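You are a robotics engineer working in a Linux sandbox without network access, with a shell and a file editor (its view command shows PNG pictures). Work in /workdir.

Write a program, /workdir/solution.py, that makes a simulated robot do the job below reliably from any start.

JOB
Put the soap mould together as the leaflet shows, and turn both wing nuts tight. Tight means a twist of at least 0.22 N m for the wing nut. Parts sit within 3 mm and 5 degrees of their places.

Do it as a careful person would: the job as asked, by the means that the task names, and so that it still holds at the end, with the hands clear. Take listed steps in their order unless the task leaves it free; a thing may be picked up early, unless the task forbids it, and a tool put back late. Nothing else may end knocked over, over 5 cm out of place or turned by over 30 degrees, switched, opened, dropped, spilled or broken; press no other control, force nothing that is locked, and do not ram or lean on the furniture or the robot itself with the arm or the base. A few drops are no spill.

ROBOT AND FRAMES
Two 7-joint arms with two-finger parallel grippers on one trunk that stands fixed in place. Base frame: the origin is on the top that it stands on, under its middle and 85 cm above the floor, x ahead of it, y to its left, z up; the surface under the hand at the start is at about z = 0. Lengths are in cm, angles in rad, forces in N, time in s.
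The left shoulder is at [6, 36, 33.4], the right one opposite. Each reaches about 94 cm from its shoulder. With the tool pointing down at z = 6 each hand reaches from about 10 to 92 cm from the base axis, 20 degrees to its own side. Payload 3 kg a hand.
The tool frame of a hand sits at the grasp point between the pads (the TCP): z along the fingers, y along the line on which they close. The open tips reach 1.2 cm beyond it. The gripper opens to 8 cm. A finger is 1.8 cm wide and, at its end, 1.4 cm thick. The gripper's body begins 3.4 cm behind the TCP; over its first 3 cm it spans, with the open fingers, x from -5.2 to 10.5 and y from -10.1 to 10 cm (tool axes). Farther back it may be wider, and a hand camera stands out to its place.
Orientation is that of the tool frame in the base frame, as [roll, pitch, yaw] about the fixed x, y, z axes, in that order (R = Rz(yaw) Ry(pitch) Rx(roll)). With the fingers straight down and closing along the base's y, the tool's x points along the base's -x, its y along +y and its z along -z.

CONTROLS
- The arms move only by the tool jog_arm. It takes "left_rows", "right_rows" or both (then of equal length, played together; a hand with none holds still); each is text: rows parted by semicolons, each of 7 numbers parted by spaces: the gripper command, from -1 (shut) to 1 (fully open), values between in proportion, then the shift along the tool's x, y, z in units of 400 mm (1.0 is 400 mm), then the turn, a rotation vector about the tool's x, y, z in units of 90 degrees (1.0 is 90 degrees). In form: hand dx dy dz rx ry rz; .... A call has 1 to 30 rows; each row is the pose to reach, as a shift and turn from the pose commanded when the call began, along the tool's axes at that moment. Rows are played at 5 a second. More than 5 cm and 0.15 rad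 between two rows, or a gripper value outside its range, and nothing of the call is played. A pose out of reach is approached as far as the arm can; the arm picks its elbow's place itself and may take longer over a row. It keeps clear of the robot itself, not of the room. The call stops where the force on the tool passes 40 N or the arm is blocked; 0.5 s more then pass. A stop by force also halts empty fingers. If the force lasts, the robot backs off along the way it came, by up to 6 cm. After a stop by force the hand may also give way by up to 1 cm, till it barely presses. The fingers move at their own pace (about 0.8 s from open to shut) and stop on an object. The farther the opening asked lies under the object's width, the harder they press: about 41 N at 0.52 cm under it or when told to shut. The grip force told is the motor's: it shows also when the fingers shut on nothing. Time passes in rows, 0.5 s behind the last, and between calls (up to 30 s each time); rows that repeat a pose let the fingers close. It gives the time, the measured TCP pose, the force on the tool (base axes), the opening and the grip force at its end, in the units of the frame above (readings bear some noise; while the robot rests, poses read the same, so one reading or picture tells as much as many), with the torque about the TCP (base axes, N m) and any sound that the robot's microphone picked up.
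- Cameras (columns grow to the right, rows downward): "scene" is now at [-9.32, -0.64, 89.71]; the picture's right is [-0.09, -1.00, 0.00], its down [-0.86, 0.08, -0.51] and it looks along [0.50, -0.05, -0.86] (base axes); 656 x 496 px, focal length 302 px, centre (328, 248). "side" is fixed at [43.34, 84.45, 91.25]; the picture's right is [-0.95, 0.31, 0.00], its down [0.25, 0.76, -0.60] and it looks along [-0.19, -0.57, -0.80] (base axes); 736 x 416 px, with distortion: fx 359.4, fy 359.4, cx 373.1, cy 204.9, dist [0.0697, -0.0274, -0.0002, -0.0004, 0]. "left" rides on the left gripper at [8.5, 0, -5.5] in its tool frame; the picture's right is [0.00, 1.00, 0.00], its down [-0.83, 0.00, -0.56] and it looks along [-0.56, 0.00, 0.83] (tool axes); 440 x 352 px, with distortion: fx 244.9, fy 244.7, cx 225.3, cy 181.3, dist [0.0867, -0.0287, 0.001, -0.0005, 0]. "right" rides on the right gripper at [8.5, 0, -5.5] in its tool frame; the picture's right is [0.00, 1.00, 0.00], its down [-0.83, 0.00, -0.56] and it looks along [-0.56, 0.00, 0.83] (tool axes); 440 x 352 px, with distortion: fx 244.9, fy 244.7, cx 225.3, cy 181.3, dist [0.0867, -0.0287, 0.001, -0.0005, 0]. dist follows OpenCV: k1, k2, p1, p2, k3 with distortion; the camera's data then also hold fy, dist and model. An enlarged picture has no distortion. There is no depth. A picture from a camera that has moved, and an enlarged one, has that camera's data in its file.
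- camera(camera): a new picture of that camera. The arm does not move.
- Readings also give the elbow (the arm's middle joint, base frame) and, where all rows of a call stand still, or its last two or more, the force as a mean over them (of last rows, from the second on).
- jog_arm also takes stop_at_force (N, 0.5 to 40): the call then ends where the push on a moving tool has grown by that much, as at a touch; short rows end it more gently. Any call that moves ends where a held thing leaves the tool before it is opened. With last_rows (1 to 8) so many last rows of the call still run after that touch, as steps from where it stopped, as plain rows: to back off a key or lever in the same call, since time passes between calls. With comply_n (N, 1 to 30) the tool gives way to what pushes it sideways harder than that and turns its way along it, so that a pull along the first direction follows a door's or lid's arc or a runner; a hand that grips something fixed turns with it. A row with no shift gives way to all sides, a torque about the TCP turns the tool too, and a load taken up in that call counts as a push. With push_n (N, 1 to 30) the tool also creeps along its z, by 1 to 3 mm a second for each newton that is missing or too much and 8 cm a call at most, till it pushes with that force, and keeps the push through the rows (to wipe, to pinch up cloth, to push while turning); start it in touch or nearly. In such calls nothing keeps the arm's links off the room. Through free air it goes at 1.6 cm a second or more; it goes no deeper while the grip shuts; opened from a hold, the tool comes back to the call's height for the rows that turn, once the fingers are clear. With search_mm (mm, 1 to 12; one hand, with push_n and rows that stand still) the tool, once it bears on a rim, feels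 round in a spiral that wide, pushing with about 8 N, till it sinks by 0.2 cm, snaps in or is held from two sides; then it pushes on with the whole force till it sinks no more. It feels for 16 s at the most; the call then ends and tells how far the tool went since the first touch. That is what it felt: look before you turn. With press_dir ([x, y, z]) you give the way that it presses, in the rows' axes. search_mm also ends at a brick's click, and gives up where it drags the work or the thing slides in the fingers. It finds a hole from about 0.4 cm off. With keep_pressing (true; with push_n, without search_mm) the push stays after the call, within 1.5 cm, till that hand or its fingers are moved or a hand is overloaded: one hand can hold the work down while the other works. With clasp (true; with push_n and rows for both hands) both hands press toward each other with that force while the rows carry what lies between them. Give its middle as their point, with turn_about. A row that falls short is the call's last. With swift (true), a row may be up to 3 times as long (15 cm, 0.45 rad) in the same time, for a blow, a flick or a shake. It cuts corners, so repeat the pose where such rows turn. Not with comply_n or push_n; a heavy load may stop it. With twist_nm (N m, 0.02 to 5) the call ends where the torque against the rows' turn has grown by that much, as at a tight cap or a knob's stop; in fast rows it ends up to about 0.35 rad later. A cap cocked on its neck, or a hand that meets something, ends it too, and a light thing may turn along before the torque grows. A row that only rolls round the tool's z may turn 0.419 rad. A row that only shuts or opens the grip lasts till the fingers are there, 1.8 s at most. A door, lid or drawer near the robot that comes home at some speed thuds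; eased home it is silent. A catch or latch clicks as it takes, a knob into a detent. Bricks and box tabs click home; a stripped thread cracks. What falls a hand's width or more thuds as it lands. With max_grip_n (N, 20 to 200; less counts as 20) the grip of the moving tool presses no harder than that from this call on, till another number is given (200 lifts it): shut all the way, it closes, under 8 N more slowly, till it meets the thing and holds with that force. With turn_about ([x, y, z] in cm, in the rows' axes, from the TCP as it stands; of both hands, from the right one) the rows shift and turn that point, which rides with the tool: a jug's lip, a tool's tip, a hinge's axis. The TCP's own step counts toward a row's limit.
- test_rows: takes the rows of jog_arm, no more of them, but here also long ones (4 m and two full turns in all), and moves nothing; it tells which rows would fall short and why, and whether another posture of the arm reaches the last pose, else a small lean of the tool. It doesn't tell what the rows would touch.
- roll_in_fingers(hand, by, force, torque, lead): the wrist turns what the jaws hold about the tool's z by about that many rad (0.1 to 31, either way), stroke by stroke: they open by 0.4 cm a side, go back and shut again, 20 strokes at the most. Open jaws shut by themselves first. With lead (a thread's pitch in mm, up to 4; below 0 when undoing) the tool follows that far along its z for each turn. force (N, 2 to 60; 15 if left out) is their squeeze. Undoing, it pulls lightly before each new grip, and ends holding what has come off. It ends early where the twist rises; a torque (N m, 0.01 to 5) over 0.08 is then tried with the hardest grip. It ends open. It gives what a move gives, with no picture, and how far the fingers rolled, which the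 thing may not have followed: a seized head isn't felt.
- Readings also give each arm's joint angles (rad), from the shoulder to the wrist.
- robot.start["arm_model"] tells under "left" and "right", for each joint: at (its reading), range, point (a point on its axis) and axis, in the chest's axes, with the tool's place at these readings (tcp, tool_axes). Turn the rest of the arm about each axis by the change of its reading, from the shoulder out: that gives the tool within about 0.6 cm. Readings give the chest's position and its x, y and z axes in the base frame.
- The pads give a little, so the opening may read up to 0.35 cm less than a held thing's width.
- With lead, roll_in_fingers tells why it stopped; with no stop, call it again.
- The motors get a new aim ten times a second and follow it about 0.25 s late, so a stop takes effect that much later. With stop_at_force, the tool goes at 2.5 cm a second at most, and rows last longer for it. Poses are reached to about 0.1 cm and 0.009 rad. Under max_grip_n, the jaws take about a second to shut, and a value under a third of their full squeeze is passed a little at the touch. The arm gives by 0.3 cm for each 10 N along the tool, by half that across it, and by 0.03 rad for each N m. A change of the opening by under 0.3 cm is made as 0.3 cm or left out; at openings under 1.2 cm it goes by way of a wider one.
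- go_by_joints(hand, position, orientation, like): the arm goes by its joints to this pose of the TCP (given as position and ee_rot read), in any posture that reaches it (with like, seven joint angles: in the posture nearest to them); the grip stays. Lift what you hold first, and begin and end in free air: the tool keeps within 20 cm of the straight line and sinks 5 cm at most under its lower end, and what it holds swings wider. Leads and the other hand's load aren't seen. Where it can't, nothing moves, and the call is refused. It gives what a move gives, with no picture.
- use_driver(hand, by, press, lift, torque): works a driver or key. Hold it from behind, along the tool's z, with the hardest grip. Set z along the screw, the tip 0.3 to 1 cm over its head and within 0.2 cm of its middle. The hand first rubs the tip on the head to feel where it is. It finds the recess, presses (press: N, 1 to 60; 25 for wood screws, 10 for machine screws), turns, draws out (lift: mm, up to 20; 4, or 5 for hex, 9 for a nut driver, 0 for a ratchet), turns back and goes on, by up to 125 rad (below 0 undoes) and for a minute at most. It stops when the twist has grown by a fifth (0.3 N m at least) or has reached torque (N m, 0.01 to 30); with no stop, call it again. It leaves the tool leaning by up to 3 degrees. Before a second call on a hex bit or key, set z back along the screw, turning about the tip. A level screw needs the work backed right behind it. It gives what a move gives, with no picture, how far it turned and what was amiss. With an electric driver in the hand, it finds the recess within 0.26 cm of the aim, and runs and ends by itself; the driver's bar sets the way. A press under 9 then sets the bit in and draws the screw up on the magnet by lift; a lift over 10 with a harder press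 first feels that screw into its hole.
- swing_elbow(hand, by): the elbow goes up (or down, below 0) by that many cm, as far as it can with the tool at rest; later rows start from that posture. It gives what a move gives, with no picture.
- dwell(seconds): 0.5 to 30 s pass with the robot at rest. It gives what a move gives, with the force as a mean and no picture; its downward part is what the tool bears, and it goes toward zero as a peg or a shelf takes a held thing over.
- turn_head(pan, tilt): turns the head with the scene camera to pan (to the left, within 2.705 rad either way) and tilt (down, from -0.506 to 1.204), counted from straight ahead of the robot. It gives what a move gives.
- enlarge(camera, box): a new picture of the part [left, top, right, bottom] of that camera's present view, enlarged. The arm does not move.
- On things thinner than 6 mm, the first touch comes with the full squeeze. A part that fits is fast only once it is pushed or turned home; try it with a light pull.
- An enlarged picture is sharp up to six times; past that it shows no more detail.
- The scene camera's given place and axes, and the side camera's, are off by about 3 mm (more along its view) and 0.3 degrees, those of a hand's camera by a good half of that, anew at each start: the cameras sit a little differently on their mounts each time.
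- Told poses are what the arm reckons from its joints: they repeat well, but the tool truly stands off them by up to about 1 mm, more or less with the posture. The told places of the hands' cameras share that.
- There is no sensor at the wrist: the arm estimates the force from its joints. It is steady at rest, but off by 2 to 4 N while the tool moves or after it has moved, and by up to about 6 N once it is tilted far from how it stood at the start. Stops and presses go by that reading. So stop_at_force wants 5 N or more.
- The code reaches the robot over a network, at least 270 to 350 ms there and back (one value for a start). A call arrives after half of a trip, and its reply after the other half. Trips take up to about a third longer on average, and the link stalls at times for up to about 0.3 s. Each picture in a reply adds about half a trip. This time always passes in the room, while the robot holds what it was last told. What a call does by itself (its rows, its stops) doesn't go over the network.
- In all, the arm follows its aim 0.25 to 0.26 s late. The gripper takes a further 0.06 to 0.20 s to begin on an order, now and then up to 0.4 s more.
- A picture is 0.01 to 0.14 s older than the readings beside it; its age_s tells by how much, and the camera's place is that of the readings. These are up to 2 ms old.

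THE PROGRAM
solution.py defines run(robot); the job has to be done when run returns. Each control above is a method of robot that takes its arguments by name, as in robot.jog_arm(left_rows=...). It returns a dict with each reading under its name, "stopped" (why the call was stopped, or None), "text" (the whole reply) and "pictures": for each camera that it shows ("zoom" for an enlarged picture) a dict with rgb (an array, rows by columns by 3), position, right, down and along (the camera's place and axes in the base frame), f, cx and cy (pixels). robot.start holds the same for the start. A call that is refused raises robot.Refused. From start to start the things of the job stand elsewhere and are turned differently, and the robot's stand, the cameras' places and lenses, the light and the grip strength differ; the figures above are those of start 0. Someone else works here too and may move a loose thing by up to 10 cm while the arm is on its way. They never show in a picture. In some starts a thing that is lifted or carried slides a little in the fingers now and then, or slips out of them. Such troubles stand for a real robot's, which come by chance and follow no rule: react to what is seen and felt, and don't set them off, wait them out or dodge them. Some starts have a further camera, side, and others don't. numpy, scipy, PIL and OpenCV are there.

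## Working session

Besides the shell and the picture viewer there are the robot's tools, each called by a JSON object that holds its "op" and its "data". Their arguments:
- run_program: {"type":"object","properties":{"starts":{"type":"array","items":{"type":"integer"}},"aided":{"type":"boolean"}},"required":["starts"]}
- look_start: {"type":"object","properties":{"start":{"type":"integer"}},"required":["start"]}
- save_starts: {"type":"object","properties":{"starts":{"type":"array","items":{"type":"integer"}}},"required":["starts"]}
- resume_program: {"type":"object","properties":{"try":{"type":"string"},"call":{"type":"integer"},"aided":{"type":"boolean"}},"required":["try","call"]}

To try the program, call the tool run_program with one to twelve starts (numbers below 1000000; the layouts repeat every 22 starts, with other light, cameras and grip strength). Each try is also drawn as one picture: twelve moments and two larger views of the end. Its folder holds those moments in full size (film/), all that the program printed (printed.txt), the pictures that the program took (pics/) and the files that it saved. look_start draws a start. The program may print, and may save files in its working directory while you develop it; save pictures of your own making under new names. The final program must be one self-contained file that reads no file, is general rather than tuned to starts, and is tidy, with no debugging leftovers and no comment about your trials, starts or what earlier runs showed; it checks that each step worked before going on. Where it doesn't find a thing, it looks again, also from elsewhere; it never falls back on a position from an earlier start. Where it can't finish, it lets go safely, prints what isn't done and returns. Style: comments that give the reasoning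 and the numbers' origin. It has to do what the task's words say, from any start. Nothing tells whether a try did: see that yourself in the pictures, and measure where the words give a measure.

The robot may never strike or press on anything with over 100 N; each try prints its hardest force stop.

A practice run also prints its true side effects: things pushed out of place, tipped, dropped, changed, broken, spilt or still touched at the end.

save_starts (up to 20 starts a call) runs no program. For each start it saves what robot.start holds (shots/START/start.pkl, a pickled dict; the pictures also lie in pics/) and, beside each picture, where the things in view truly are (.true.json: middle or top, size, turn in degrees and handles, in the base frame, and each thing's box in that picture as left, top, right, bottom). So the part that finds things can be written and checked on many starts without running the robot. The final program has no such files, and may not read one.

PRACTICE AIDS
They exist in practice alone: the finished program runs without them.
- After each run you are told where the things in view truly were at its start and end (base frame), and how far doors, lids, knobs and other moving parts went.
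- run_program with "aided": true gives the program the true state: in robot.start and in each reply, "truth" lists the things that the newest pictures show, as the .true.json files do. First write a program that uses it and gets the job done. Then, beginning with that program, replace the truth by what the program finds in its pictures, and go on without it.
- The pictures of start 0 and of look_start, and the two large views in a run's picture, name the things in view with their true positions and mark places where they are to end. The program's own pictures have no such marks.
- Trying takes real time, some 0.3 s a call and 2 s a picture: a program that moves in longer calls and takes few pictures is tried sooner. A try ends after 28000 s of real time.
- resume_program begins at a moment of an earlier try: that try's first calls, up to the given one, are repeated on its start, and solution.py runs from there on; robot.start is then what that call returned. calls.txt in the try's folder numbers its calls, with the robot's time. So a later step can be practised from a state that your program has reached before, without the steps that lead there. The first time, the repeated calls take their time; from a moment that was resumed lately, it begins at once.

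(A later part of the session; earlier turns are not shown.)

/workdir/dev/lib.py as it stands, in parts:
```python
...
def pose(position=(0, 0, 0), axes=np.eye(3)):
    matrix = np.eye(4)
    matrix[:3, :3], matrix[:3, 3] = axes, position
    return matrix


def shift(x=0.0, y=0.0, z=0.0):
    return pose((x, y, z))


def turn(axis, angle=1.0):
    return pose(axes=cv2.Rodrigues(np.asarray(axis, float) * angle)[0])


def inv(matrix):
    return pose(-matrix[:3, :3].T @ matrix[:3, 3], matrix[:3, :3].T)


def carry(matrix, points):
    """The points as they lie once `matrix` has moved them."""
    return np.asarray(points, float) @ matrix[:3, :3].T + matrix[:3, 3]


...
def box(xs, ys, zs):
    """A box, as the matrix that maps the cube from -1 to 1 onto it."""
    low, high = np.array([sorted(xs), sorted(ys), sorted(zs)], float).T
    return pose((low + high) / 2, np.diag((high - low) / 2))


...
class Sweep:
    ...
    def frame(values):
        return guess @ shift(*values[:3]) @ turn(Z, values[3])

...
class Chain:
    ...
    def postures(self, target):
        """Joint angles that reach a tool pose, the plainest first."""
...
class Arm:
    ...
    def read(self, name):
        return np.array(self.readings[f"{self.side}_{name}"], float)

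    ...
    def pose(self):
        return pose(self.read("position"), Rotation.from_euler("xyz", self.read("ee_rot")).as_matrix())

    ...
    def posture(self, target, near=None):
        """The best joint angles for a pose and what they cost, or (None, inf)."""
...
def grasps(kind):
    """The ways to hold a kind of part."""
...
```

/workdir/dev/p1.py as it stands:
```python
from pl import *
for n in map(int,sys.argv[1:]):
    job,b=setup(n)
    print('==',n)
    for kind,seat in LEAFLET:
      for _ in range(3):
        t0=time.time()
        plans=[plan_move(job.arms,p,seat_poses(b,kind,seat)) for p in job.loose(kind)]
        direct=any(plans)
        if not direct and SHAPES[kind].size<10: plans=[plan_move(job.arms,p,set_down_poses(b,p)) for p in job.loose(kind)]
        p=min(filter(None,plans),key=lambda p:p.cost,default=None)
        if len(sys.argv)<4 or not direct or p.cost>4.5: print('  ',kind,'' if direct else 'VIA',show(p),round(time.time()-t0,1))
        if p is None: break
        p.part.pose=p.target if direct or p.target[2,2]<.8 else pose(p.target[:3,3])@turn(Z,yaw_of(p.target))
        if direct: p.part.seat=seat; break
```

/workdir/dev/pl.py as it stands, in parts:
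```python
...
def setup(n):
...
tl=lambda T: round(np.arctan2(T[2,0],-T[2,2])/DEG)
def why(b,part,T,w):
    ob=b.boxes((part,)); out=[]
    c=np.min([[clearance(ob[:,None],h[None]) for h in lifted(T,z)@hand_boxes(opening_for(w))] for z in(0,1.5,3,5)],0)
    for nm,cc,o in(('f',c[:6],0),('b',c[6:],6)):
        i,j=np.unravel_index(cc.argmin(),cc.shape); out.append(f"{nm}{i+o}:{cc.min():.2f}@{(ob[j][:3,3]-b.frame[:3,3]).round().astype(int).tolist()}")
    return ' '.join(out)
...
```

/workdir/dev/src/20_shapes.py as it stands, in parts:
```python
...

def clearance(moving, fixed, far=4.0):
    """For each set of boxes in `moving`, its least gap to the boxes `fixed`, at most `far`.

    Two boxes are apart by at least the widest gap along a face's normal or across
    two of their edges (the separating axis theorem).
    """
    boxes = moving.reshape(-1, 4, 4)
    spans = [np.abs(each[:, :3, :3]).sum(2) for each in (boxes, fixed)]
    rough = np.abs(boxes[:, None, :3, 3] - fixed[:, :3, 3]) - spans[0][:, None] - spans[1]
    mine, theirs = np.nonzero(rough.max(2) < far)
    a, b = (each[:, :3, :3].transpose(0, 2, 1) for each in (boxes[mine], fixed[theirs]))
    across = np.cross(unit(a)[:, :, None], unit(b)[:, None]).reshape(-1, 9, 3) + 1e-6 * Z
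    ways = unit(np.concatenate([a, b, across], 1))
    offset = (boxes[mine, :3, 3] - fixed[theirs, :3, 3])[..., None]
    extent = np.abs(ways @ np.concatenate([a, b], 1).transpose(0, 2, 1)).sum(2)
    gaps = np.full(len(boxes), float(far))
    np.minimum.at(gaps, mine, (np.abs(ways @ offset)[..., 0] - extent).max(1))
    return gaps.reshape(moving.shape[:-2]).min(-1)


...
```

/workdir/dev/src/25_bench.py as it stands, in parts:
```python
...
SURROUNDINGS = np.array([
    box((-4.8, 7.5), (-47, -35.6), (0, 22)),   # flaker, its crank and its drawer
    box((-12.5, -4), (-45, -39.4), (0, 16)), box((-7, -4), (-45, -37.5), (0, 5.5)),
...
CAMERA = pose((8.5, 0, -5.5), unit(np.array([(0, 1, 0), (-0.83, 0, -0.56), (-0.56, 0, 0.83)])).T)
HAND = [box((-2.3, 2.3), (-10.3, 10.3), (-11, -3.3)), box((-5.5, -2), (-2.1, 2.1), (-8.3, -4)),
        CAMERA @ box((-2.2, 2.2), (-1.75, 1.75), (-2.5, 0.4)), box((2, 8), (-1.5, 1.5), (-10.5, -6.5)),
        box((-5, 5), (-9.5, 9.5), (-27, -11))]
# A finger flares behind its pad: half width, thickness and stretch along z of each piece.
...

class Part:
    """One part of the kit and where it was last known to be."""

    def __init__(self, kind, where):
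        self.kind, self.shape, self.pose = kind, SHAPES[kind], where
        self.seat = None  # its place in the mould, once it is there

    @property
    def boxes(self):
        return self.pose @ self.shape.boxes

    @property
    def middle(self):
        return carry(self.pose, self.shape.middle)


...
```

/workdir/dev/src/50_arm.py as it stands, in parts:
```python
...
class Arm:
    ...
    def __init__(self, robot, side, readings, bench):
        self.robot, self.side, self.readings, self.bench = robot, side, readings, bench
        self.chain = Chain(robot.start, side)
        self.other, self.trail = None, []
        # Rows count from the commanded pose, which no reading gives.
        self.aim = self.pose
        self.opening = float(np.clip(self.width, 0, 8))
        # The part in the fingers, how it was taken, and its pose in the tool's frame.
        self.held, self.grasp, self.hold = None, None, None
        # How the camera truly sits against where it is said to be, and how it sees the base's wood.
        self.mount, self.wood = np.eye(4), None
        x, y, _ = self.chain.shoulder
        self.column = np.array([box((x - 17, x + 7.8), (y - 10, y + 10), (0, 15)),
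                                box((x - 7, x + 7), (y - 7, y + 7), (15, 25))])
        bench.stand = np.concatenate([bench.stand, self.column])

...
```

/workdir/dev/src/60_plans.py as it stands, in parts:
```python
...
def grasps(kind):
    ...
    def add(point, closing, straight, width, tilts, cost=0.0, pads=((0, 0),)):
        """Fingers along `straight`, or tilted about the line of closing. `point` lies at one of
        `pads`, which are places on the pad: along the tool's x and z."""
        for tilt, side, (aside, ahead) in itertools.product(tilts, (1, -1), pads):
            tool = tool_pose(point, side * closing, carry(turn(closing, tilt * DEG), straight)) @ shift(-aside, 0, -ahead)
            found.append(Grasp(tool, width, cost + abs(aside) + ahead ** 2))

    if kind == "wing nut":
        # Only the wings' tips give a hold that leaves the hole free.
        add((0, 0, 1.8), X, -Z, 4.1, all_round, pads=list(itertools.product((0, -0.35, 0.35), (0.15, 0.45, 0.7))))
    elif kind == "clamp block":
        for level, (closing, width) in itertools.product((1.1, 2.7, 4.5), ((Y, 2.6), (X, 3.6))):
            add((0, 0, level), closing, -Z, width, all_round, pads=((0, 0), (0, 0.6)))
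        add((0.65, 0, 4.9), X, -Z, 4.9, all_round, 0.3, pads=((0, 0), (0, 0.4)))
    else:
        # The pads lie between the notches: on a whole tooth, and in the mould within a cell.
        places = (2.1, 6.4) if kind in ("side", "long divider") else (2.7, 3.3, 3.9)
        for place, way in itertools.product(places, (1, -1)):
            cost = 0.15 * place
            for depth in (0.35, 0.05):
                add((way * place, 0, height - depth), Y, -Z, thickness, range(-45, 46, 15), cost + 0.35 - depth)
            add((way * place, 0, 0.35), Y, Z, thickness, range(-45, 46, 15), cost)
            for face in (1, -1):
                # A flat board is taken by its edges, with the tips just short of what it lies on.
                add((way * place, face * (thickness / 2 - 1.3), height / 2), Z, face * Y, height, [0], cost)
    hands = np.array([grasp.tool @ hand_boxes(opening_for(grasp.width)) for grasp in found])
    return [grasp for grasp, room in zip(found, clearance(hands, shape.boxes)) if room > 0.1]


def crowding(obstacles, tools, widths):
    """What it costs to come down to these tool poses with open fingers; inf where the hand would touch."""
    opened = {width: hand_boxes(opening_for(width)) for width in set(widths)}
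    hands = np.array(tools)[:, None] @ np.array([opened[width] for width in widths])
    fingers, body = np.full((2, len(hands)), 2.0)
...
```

View /tmp/a.png

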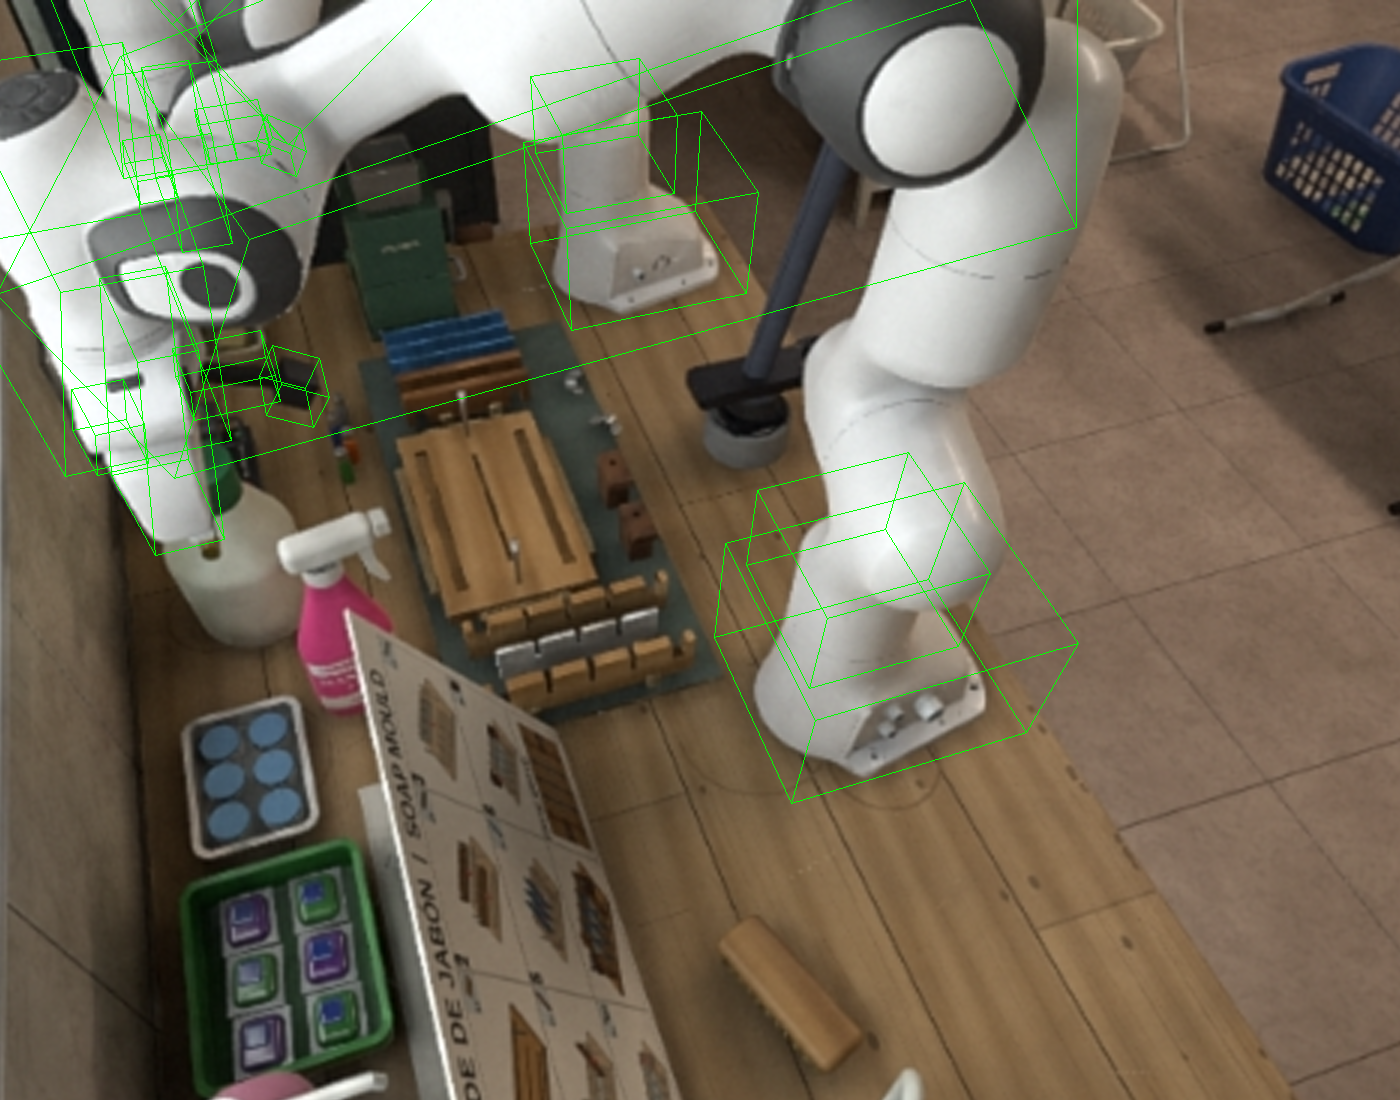

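```bash
cd /workdir && python - <<'E'
def sub(f,a,b):
    f='/workdir/dev/src/'+f; s=open(f).read(); assert a in s,(f,a); open(f,'w').write(s.replace(a,b,1))
s=open('/workdir/dev/src/25_bench.py').read()
a=s.index("        box((-5, 5), (-9.5"); b=s.index("class Part")
s=s[:a]+'''        box((-4, 4), (-9.5, 9.5), (-17, -11)), box((-5, 5), (-5, 5), (-29, -11))]
# A finger, from its pad outward. Behind the pad its back slopes out by 0.75 cm for each cm.
FINGER = np.array([box((-0.9, 0.9), (0, 1.4), (-2, 1.2)), box((-1.1, 1.1), (0, 2.7), (-3.3, -2)),
                   pose((0, 1.3, -1.2), [(1, 0, 0), (0, 0.7, -0.6), (0, 0, 0.8)])])


def hand_boxes(opening):
    """The six boxes of the fingers, then those of the rest of the hand."""
    finger = shift(y=opening / 2) @ FINGER
    return np.concatenate([finger, turn(Z, np.pi) @ finger, HAND])


'''+s[b:]
open('/workdir/dev/src/25_bench.py','w').write(s)
sub('60_plans.py',"for depth in (0.35, 0.05):","for depth in (0.35, 0.05, -0.2):")
E
dev/py dev/p1.py 0 3 1 2 5 6 7 9 12 13 15 16 18 | cut -c1-90 | uniq -w 30
```

```text
== 0
   cross divider VIA NONE 0.0
   wing nut  l c8.9 s0.0 w4.1 tilt 31->-60 up1.00 at [32. 15.] 0.4
   wing nut  r c8.0 s0.0 w4.1 tilt -20->70 up1.00 at [32. -8.] 0.2
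== 3
   cross divider  l c6.6 s-3.3 w0.4 tilt 45->45 up1.00 at [37.  7.] 0.1
   cross divider VIA NONE 0.0
   clamp block VIA l c9.7 s0.0 w2.6 tilt 0->0 up0.00 at [20. -6.] 0.8
   wing nut  l c7.5 s0.0 w4.1 tilt 30->-60 up1.00 at [37. 15.] 0.2
   wing nut VIA l c13.6 s0.0 w4.1 tilt -12->-10 up0.00 at [ 25. -15.] 0.2
   wing nut  l c7.1 s0.0 w4.1 tilt 30->-60 up1.00 at [37. -8.] 0.5
== 1
   cross divider VIA NONE 0.0
   wing nut  l c8.0 s0.0 w4.1 tilt 28->-60 up1.00 at [37. 10.] 0.3
   wing nut VIA NONE 0.1
== 2
   cross divider VIA NONE 0.0
   clamp block VIA l c4.8 s0.7 w4.9 tilt 10->10 up1.00 at [17.  5.] 0.8
   wing nut VIA l c10.9 s0.0 w4.1 tilt -19->50 up0.94 at [ 14. -16.] 1.0
   wing nut VIA NONE 0.1
== 5
   cross divider VIA NONE 0.0
   wing nut VIA NONE 0.1
== 6
   cross divider  l c7.5 s-3.3 w0.4 tilt 45->45 up1.00 at [37. 13.] 0.2
   cross divider  l c5.7 s-3.3 w0.4 tilt 45->45 up1.00 at [37.  4.] 0.1
   clamp block VIA NONE 0.0
   wing nut VIA NONE 0.1
== 7
   end  l c5.1 s2.7 w1.2 tilt -15->-15 up1.00 at [ 37. -11.] 0.2
   cross divider VIA NONE 0.0
   clamp block VIA l c13.9 s0.0 w3.6 tilt -21->-20 up0.00 at [ 13. -14.] 0.2
   clamp block VIA l c10.9 s0.0 w3.6 tilt 0->0 up0.00 at [ 13. -14.] 1.1
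   wing nut VIA NONE 0.1
== 9
   cross divider VIA NONE 0.0
   wing nut VIA l c15.8 s0.0 w4.1 tilt -12->-10 up0.00 at [18. -5.] 0.9
   wing nut VIA l c11.4 s0.0 w4.1 tilt 0->0 up0.00 at [18. -5.] 1.2
== 12
   cross divider VIA NONE 0.0
   wing nut  l c7.9 s0.0 w4.1 tilt 18->-70 up1.00 at [32. 10.] 0.3
   wing nut  r c8.0 s0.0 w4.1 tilt -18->70 up1.00 at [ 32. -13.] 0.3
== 13
   cross divider VIA NONE 0.0
   wing nut VIA NONE 0.3
   wing nut VIA NONE 0.2
== 15
   cross divider VIA NONE 0.0
   wing nut VIA NONE 0.1
== 16
   cross divider VIA NONE 0.0
   wing nut VIA NONE 0.1
== 18
   end VIA NONE 0.0
   cross divider VIA NONE 0.0
```

```bash
cd /workdir && cat > /tmp/p2.py <<'E'
from pl import *
for n in (0,13):
  job,b=setup(n); print(n,b.frame[:2,3])
  cds=[p for p in b.parts if p.kind=='cross divider']
  b.parts=[p for p in b.parts if p is not cds[0]]
  for p in cds[1:]:
    for g in grasps(p.kind):
        T=p.pose@g.tool
        if g.width<1 and round(g.tool[0,3],1) in(-3.3,-3.9) and 4.3<g.tool[2,3]<4.4 and T[0,2]>-.1 and T[0,0]>0: print(g.tool[0,3].round(1),tl(T),why(b,p,T,g.width),[round(a.posture(T)[1],1) for a in (job.left,job.right)],len(job.left.chain.postures(T)))
    b.parts.remove(p); print()
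E
dev/py /tmp/p2.py
```

```text
0 [31.75  3.27]
-3.3 45 f2:-0.02@[-2, -28, 3] b11:-1.47@[-30, -39, 8] [np.float64(0.2), inf] 5
-3.3 30 f2:0.23@[-2, -28, 3] b6:-0.39@[1, -41, 11] [np.float64(0.2), inf] 5
-3.3 15 f2:0.42@[-2, -28, 3] b6:-0.50@[1, -41, 11] [np.float64(0.1), np.float64(2.5)] 5
-3.3 0 f0:0.47@[-2, -28, 3] b6:-0.50@[1, -41, 11] [np.float64(0.1), inf] 5
-3.9 45 f2:-0.02@[-2, -28, 3] b10:-1.86@[-30, -39, 8] [np.float64(0.6), inf] 5
-3.9 30 f2:0.23@[-2, -28, 3] b6:0.21@[1, -41, 11] [np.float64(0.2), inf] 5
-3.9 15 f2:0.42@[-2, -28, 3] b6:-0.50@[1, -41, 11] [np.float64(0.1), inf] 5
-3.9 0 f0:0.47@[-2, -28, 3] b6:-0.50@[1, -41, 11] [np.float64(0.1), inf] 5

-3.3 45 f0:1.67@[-5, -22, 1] b11:-2.43@[-30, -39, 8] [np.float64(0.6), inf] 5
-3.3 30 f0:1.66@[-5, -22, 1] b11:-1.17@[-26, -39, 20] [np.float64(0.1), inf] 5
-3.3 15 f3:1.76@[-5, -22, 1] b6:-1.42@[1, -41, 11] [np.float64(0.1), inf] 5
-3.3 0 f0:1.95@[-5, -22, 1] b10:-2.40@[1, -41, 11] [np.float64(0.1), inf] 5
-3.9 45 f0:1.67@[-5, -22, 1] b11:-2.86@[-30, -39, 8] [np.float64(0.6), inf] 5
-3.9 30 f0:1.66@[-5, -22, 1] b11:-1.17@[-26, -39, 20] [np.float64(0.1), inf] 5
-3.9 15 f3:1.86@[-5, -22, 1] b6:-0.82@[1, -41, 11] [np.float64(0.1), inf] 5
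-3.9 0 f0:1.95@[-5, -22, 1] b10:-2.40@[1, -41, 11] [np.float64(0.1), inf] 5

13 [36.99 -6.76]
-3.3 45 f2:-0.02@[-1, -29, 3] b11:-4.75@[-31, -29, 20] [inf, inf] 5
-3.3 30 f2:0.23@[-1, -29, 3] b6:-0.39@[1, -41, 11] [inf, inf] 5
-3.3 15 f2:0.42@[-1, -29, 3] b6:-0.50@[1, -41, 11] [np.float64(0.1), np.float64(2.0)] 5
-3.3 0 f0:0.47@[-1, -29, 3] b6:-0.50@[1, -41, 11] [np.float64(0.0), inf] 5
-3.9 45 f2:-0.02@[-1, -29, 3] b11:-5.35@[-31, -29, 20] [inf, inf] 5
-3.9 30 f2:0.23@[-1, -29, 3] b6:0.21@[1, -41, 11] [inf, inf] 5
-3.9 15 f2:0.42@[-1, -29, 3] b6:-0.50@[1, -41, 11] [np.float64(0.1), np.float64(2.2)] 5
-3.9 0 f0:0.47@[-1, -29, 3] b6:-0.50@[1, -41, 11] [np.float64(0.0), inf] 5

-3.3 45 f0:1.67@[-5, -23, 1] b11:-4.75@[-31, -29, 20] [inf, inf] 5
-3.3 30 f3:1.66@[-5, -23, 1] b6:-0.39@[1, -41, 11] [inf, inf] 5
-3.3 15 f0:1.76@[-5, -23, 1] b6:-1.42@[1, -41, 11] [np.float64(0.1), np.float64(2.0)] 5
-3.3 0 f0:1.95@[-5, -23, 1] b10:-2.40@[1, -41, 11] [np.float64(0.1), inf] 7
-3.9 45 f0:1.67@[-5, -23, 1] b11:-5.35@[-31, -29, 20] [inf, inf] 5
-3.9 30 f0:1.66@[-5, -23, 1] b6:0.21@[1, -41, 11] [inf, inf] 5
-3.9 15 f0:1.86@[-5, -23, 1] b6:-0.82@[1, -41, 11] [np.float64(0.1), np.float64(2.2)] 5
-3.9 0 f3:1.95@[-5, -23, 1] b10:-2.40@[1, -41, 11] [np.float64(0.1), inf] 5
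```

```bash
cd /workdir && python - <<'E'
def sub(f,a,b):
    f='/workdir/dev/src/'+f; s=open(f).read(); assert a in s,(f,a); open(f,'w').write(s.replace(a,b,1))
sub('20_shapes.py','def clearance(','''def post(x, y, radius, height):
    """Four boxes that make an eight-sided post round a cylinder."""
    arm = box((-radius, radius), (-0.42 * radius, 0.42 * radius), (0, height))
    return [shift(x, y) @ turn(Z, k * np.pi / 4) @ arm for k in range(4)]


def clearance(''')
sub('25_bench.py',"box((-4.8, 7.5), (-47, -35.6), (0, 22)),","box((-4.8, 7.5), (-47, -35.6), (0, 17.1)), box((-3.1, 5.7), (-47, -36.6), (0, 21.7)),")
sub('25_bench.py',"box((-4, 4), (-9.5, 9.5), (-17, -11))","box((-3, 3), (-9.5, 9.5), (-17, -11))")
sub('50_arm.py','''np.array([box((x - 17, x + 7.8), (y - 10, y + 10), (0, 15)),
                                box((x - 7, x + 7), (y - 7, y + 7), (15, 25))])''','''np.array([box((x - 17, x), (y - 10, y + 10), (0, 10)), *post(x, y, 8, 10), *post(x, y, 6.5, 25)])''')
s=open('/workdir/dev/src/60_plans.py').read()
a=s.index("        # The pads lie between the notches"); b=s.index("    hands = np.array([grasp.tool")
s=s[:a]+'''        # The pads lie between the notches: on a whole tooth, and in the mould within a cell
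        # or, half off the board's end, outside the sides.
        places = (2.1, 6.4) if kind in ("side", "long divider") else (2.7, 3.3, 7.55)
        for place, way in itertools.product(places, (1, -1)):
            cost = 0.15 * place + (place > 7)
            for depth in (0.35, 0.05):
                add((way * place, 0, height - depth), Y, -Z, thickness, range(-45, 46, 15), cost + 0.35 - depth)
            add((way * place, 0, 0.35), Y, Z, thickness, range(-45, 46, 15), cost)
            for face in (1, -1):
                # A flat board is taken by its edges, with the tips just short of what it lies on.
                add((way * place, face * (thickness / 2 - 1.3), height / 2), Z, face * Y, height, [0], cost)
        if kind in ("end", "cross divider"):
            # Their tops are plain: only an end in the camera's view tells if they slide in the fingers.
            ends = [(length / 2, 0, height), (-length / 2, 0, height)]
            for k, grasp in enumerate(found):
                local = carry(inv(grasp.tool @ CAMERA), ends)
                found[k] = grasp._replace(cost=grasp.cost + 3 * (np.abs(local[:, 1] / local[:, 2]).min() > 0.6))
'''+s[b:]
open('/workdir/dev/src/60_plans.py','w').write(s)
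E
dev/py dev/p1.py 0 3 1 2 5 6 7 9 12 13 15 16 18 | cut -c1-90 | uniq -w 30
```

```text
== 0
   cross divider  l c5.9 s-7.5 w0.4 tilt 0->0 up1.00 at [32.  8.] 0.2
   cross divider  l c4.8 s-7.5 w0.4 tilt 0->0 up1.00 at [32. -1.] 0.1
   wing nut VIA r c10.7 s0.0 w4.1 tilt -20->50 up0.94 at [ 19. -17.] 3.5
   wing nut VIA l c11.8 s0.0 w4.1 tilt 1->0 up0.00 at [ 19. -16.] 1.2
   wing nut  r c6.9 s0.0 w4.1 tilt -20->70 up1.00 at [32. -8.] 0.7
== 3
   cross divider  l c5.1 s-7.5 w0.4 tilt 0->0 up1.00 at [37.  7.] 0.2
   cross divider  l c4.7 s-7.5 w0.4 tilt 0->0 up1.00 at [37. -1.] 0.1
   clamp block VIA l c9.7 s0.0 w2.6 tilt 0->0 up0.00 at [20. -6.] 0.9
   wing nut  l c7.1 s0.0 w4.1 tilt 30->-60 up1.00 at [37. 15.] 0.7
   wing nut  l c5.7 s0.0 w4.1 tilt -8->80 up1.00 at [37. -8.] 0.3
== 1
   cross divider  l c4.6 s-7.5 w0.4 tilt 0->0 up1.00 at [37.  3.] 0.2
   wing nut  l c6.7 s0.0 w4.1 tilt -28->60 up1.00 at [37. 10.] 0.6
   wing nut VIA NONE 0.1
== 2
   cross divider  l c6.7 s-7.5 w0.4 tilt 0->0 up1.00 at [37. 12.] 0.2
   cross divider  l c5.9 s-7.5 w0.4 tilt 0->0 up1.00 at [37.  4.] 0.1
   clamp block VIA l c3.9 s0.7 w4.9 tilt 0->0 up1.00 at [17.  2.] 1.3
   wing nut VIA l c8.4 s0.0 w4.1 tilt -19->50 up0.94 at [ 24. -16.] 2.1
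   wing nut VIA NONE 0.1
== 5
   cross divider  l c4.6 s-7.5 w0.4 tilt 0->0 up1.00 at [37.  3.] 0.2
   wing nut VIA NONE 0.2
== 6
   cross divider  l c6.8 s-7.5 w0.4 tilt 0->0 up1.00 at [37. 13.] 0.2
   cross divider  l c5.2 s-7.5 w0.4 tilt 0->0 up1.00 at [37.  4.] 0.1
   clamp block VIA NONE 0.0
   wing nut VIA NONE 0.1
== 7
   cross divider  l c4.5 s-7.5 w0.4 tilt 0->0 up1.00 at [37.  2.] 0.2
   cross divider  l c4.6 s-7.5 w0.4 tilt 0->0 up1.00 at [37. -6.] 0.1
   clamp block VIA l c10.2 s0.0 w3.6 tilt -1->0 up0.00 at [ 26. -25.] 0.2
   clamp block VIA l c10.0 s0.0 w3.6 tilt 0->0 up0.00 at [ 26. -25.] 0.4
   wing nut VIA NONE 0.1
== 9
   cross divider  l c4.5 s-7.5 w0.4 tilt 0->0 up1.00 at [37.  3.] 0.2
   cross divider  l c4.6 s-7.5 w0.4 tilt 0->0 up1.00 at [37. -6.] 0.1
   wing nut VIA l c12.4 s0.0 w4.1 tilt -2->0 up0.00 at [ 25. -28.] 1.0
   wing nut VIA l c11.5 s0.0 w4.1 tilt 0->0 up0.00 at [ 25. -29.] 0.6
   wing nut  l c9.6 s0.0 w4.1 tilt 10->100 up1.00 at [37. 10.] 0.1
   wing nut VIA NONE 0.1
== 12
   cross divider  l c4.9 s-7.5 w0.4 tilt 0->0 up1.00 at [32.  3.] 0.2
   cross divider  l c4.6 s-7.5 w0.4 tilt 0->0 up1.00 at [32. -6.] 0.0
   wing nut  r c7.2 s0.0 w4.1 tilt -28->60 up1.00 at [32. 10.] 0.6
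   wing nut  r c8.0 s0.0 w4.1 tilt -18->70 up1.00 at [ 32. -13.] 0.3
== 13
   cross divider  l c4.6 s-7.5 w0.4 tilt 0->0 up1.00 at [ 37. -11.] 0.1
   wing nut  l c7.5 s0.0 w4.1 tilt 0->90 up1.00 at [37.  5.] 0.2
   wing nut VIA NONE 0.1
== 15
   cross divider  l c5.9 s-7.5 w0.4 tilt 0->0 up1.00 at [32.  7.] 0.2
   cross divider  l c4.8 s-7.5 w0.4 tilt 0->0 up1.00 at [32. -1.] 0.1
   wing nut VIA NONE 0.2
== 16
   cross divider  l c6.5 s-7.5 w0.4 tilt 0->0 up1.00 at [31.  8.] 0.2
   cross divider  l c5.3 s-7.5 w0.4 tilt 0->0 up1.00 at [31. -1.] 0.1
   wing nut VIA NONE 0.1
== 18
   end VIA NONE 0.0
   cross divider  l c5.1 s-7.5 w0.4 tilt 0->0 up1.00 at [37.  8.] 0.2
   cross divider  l c4.7 s-7.5 w0.4 tilt 0->0 up1.00 at [37. -1.] 0.1
```

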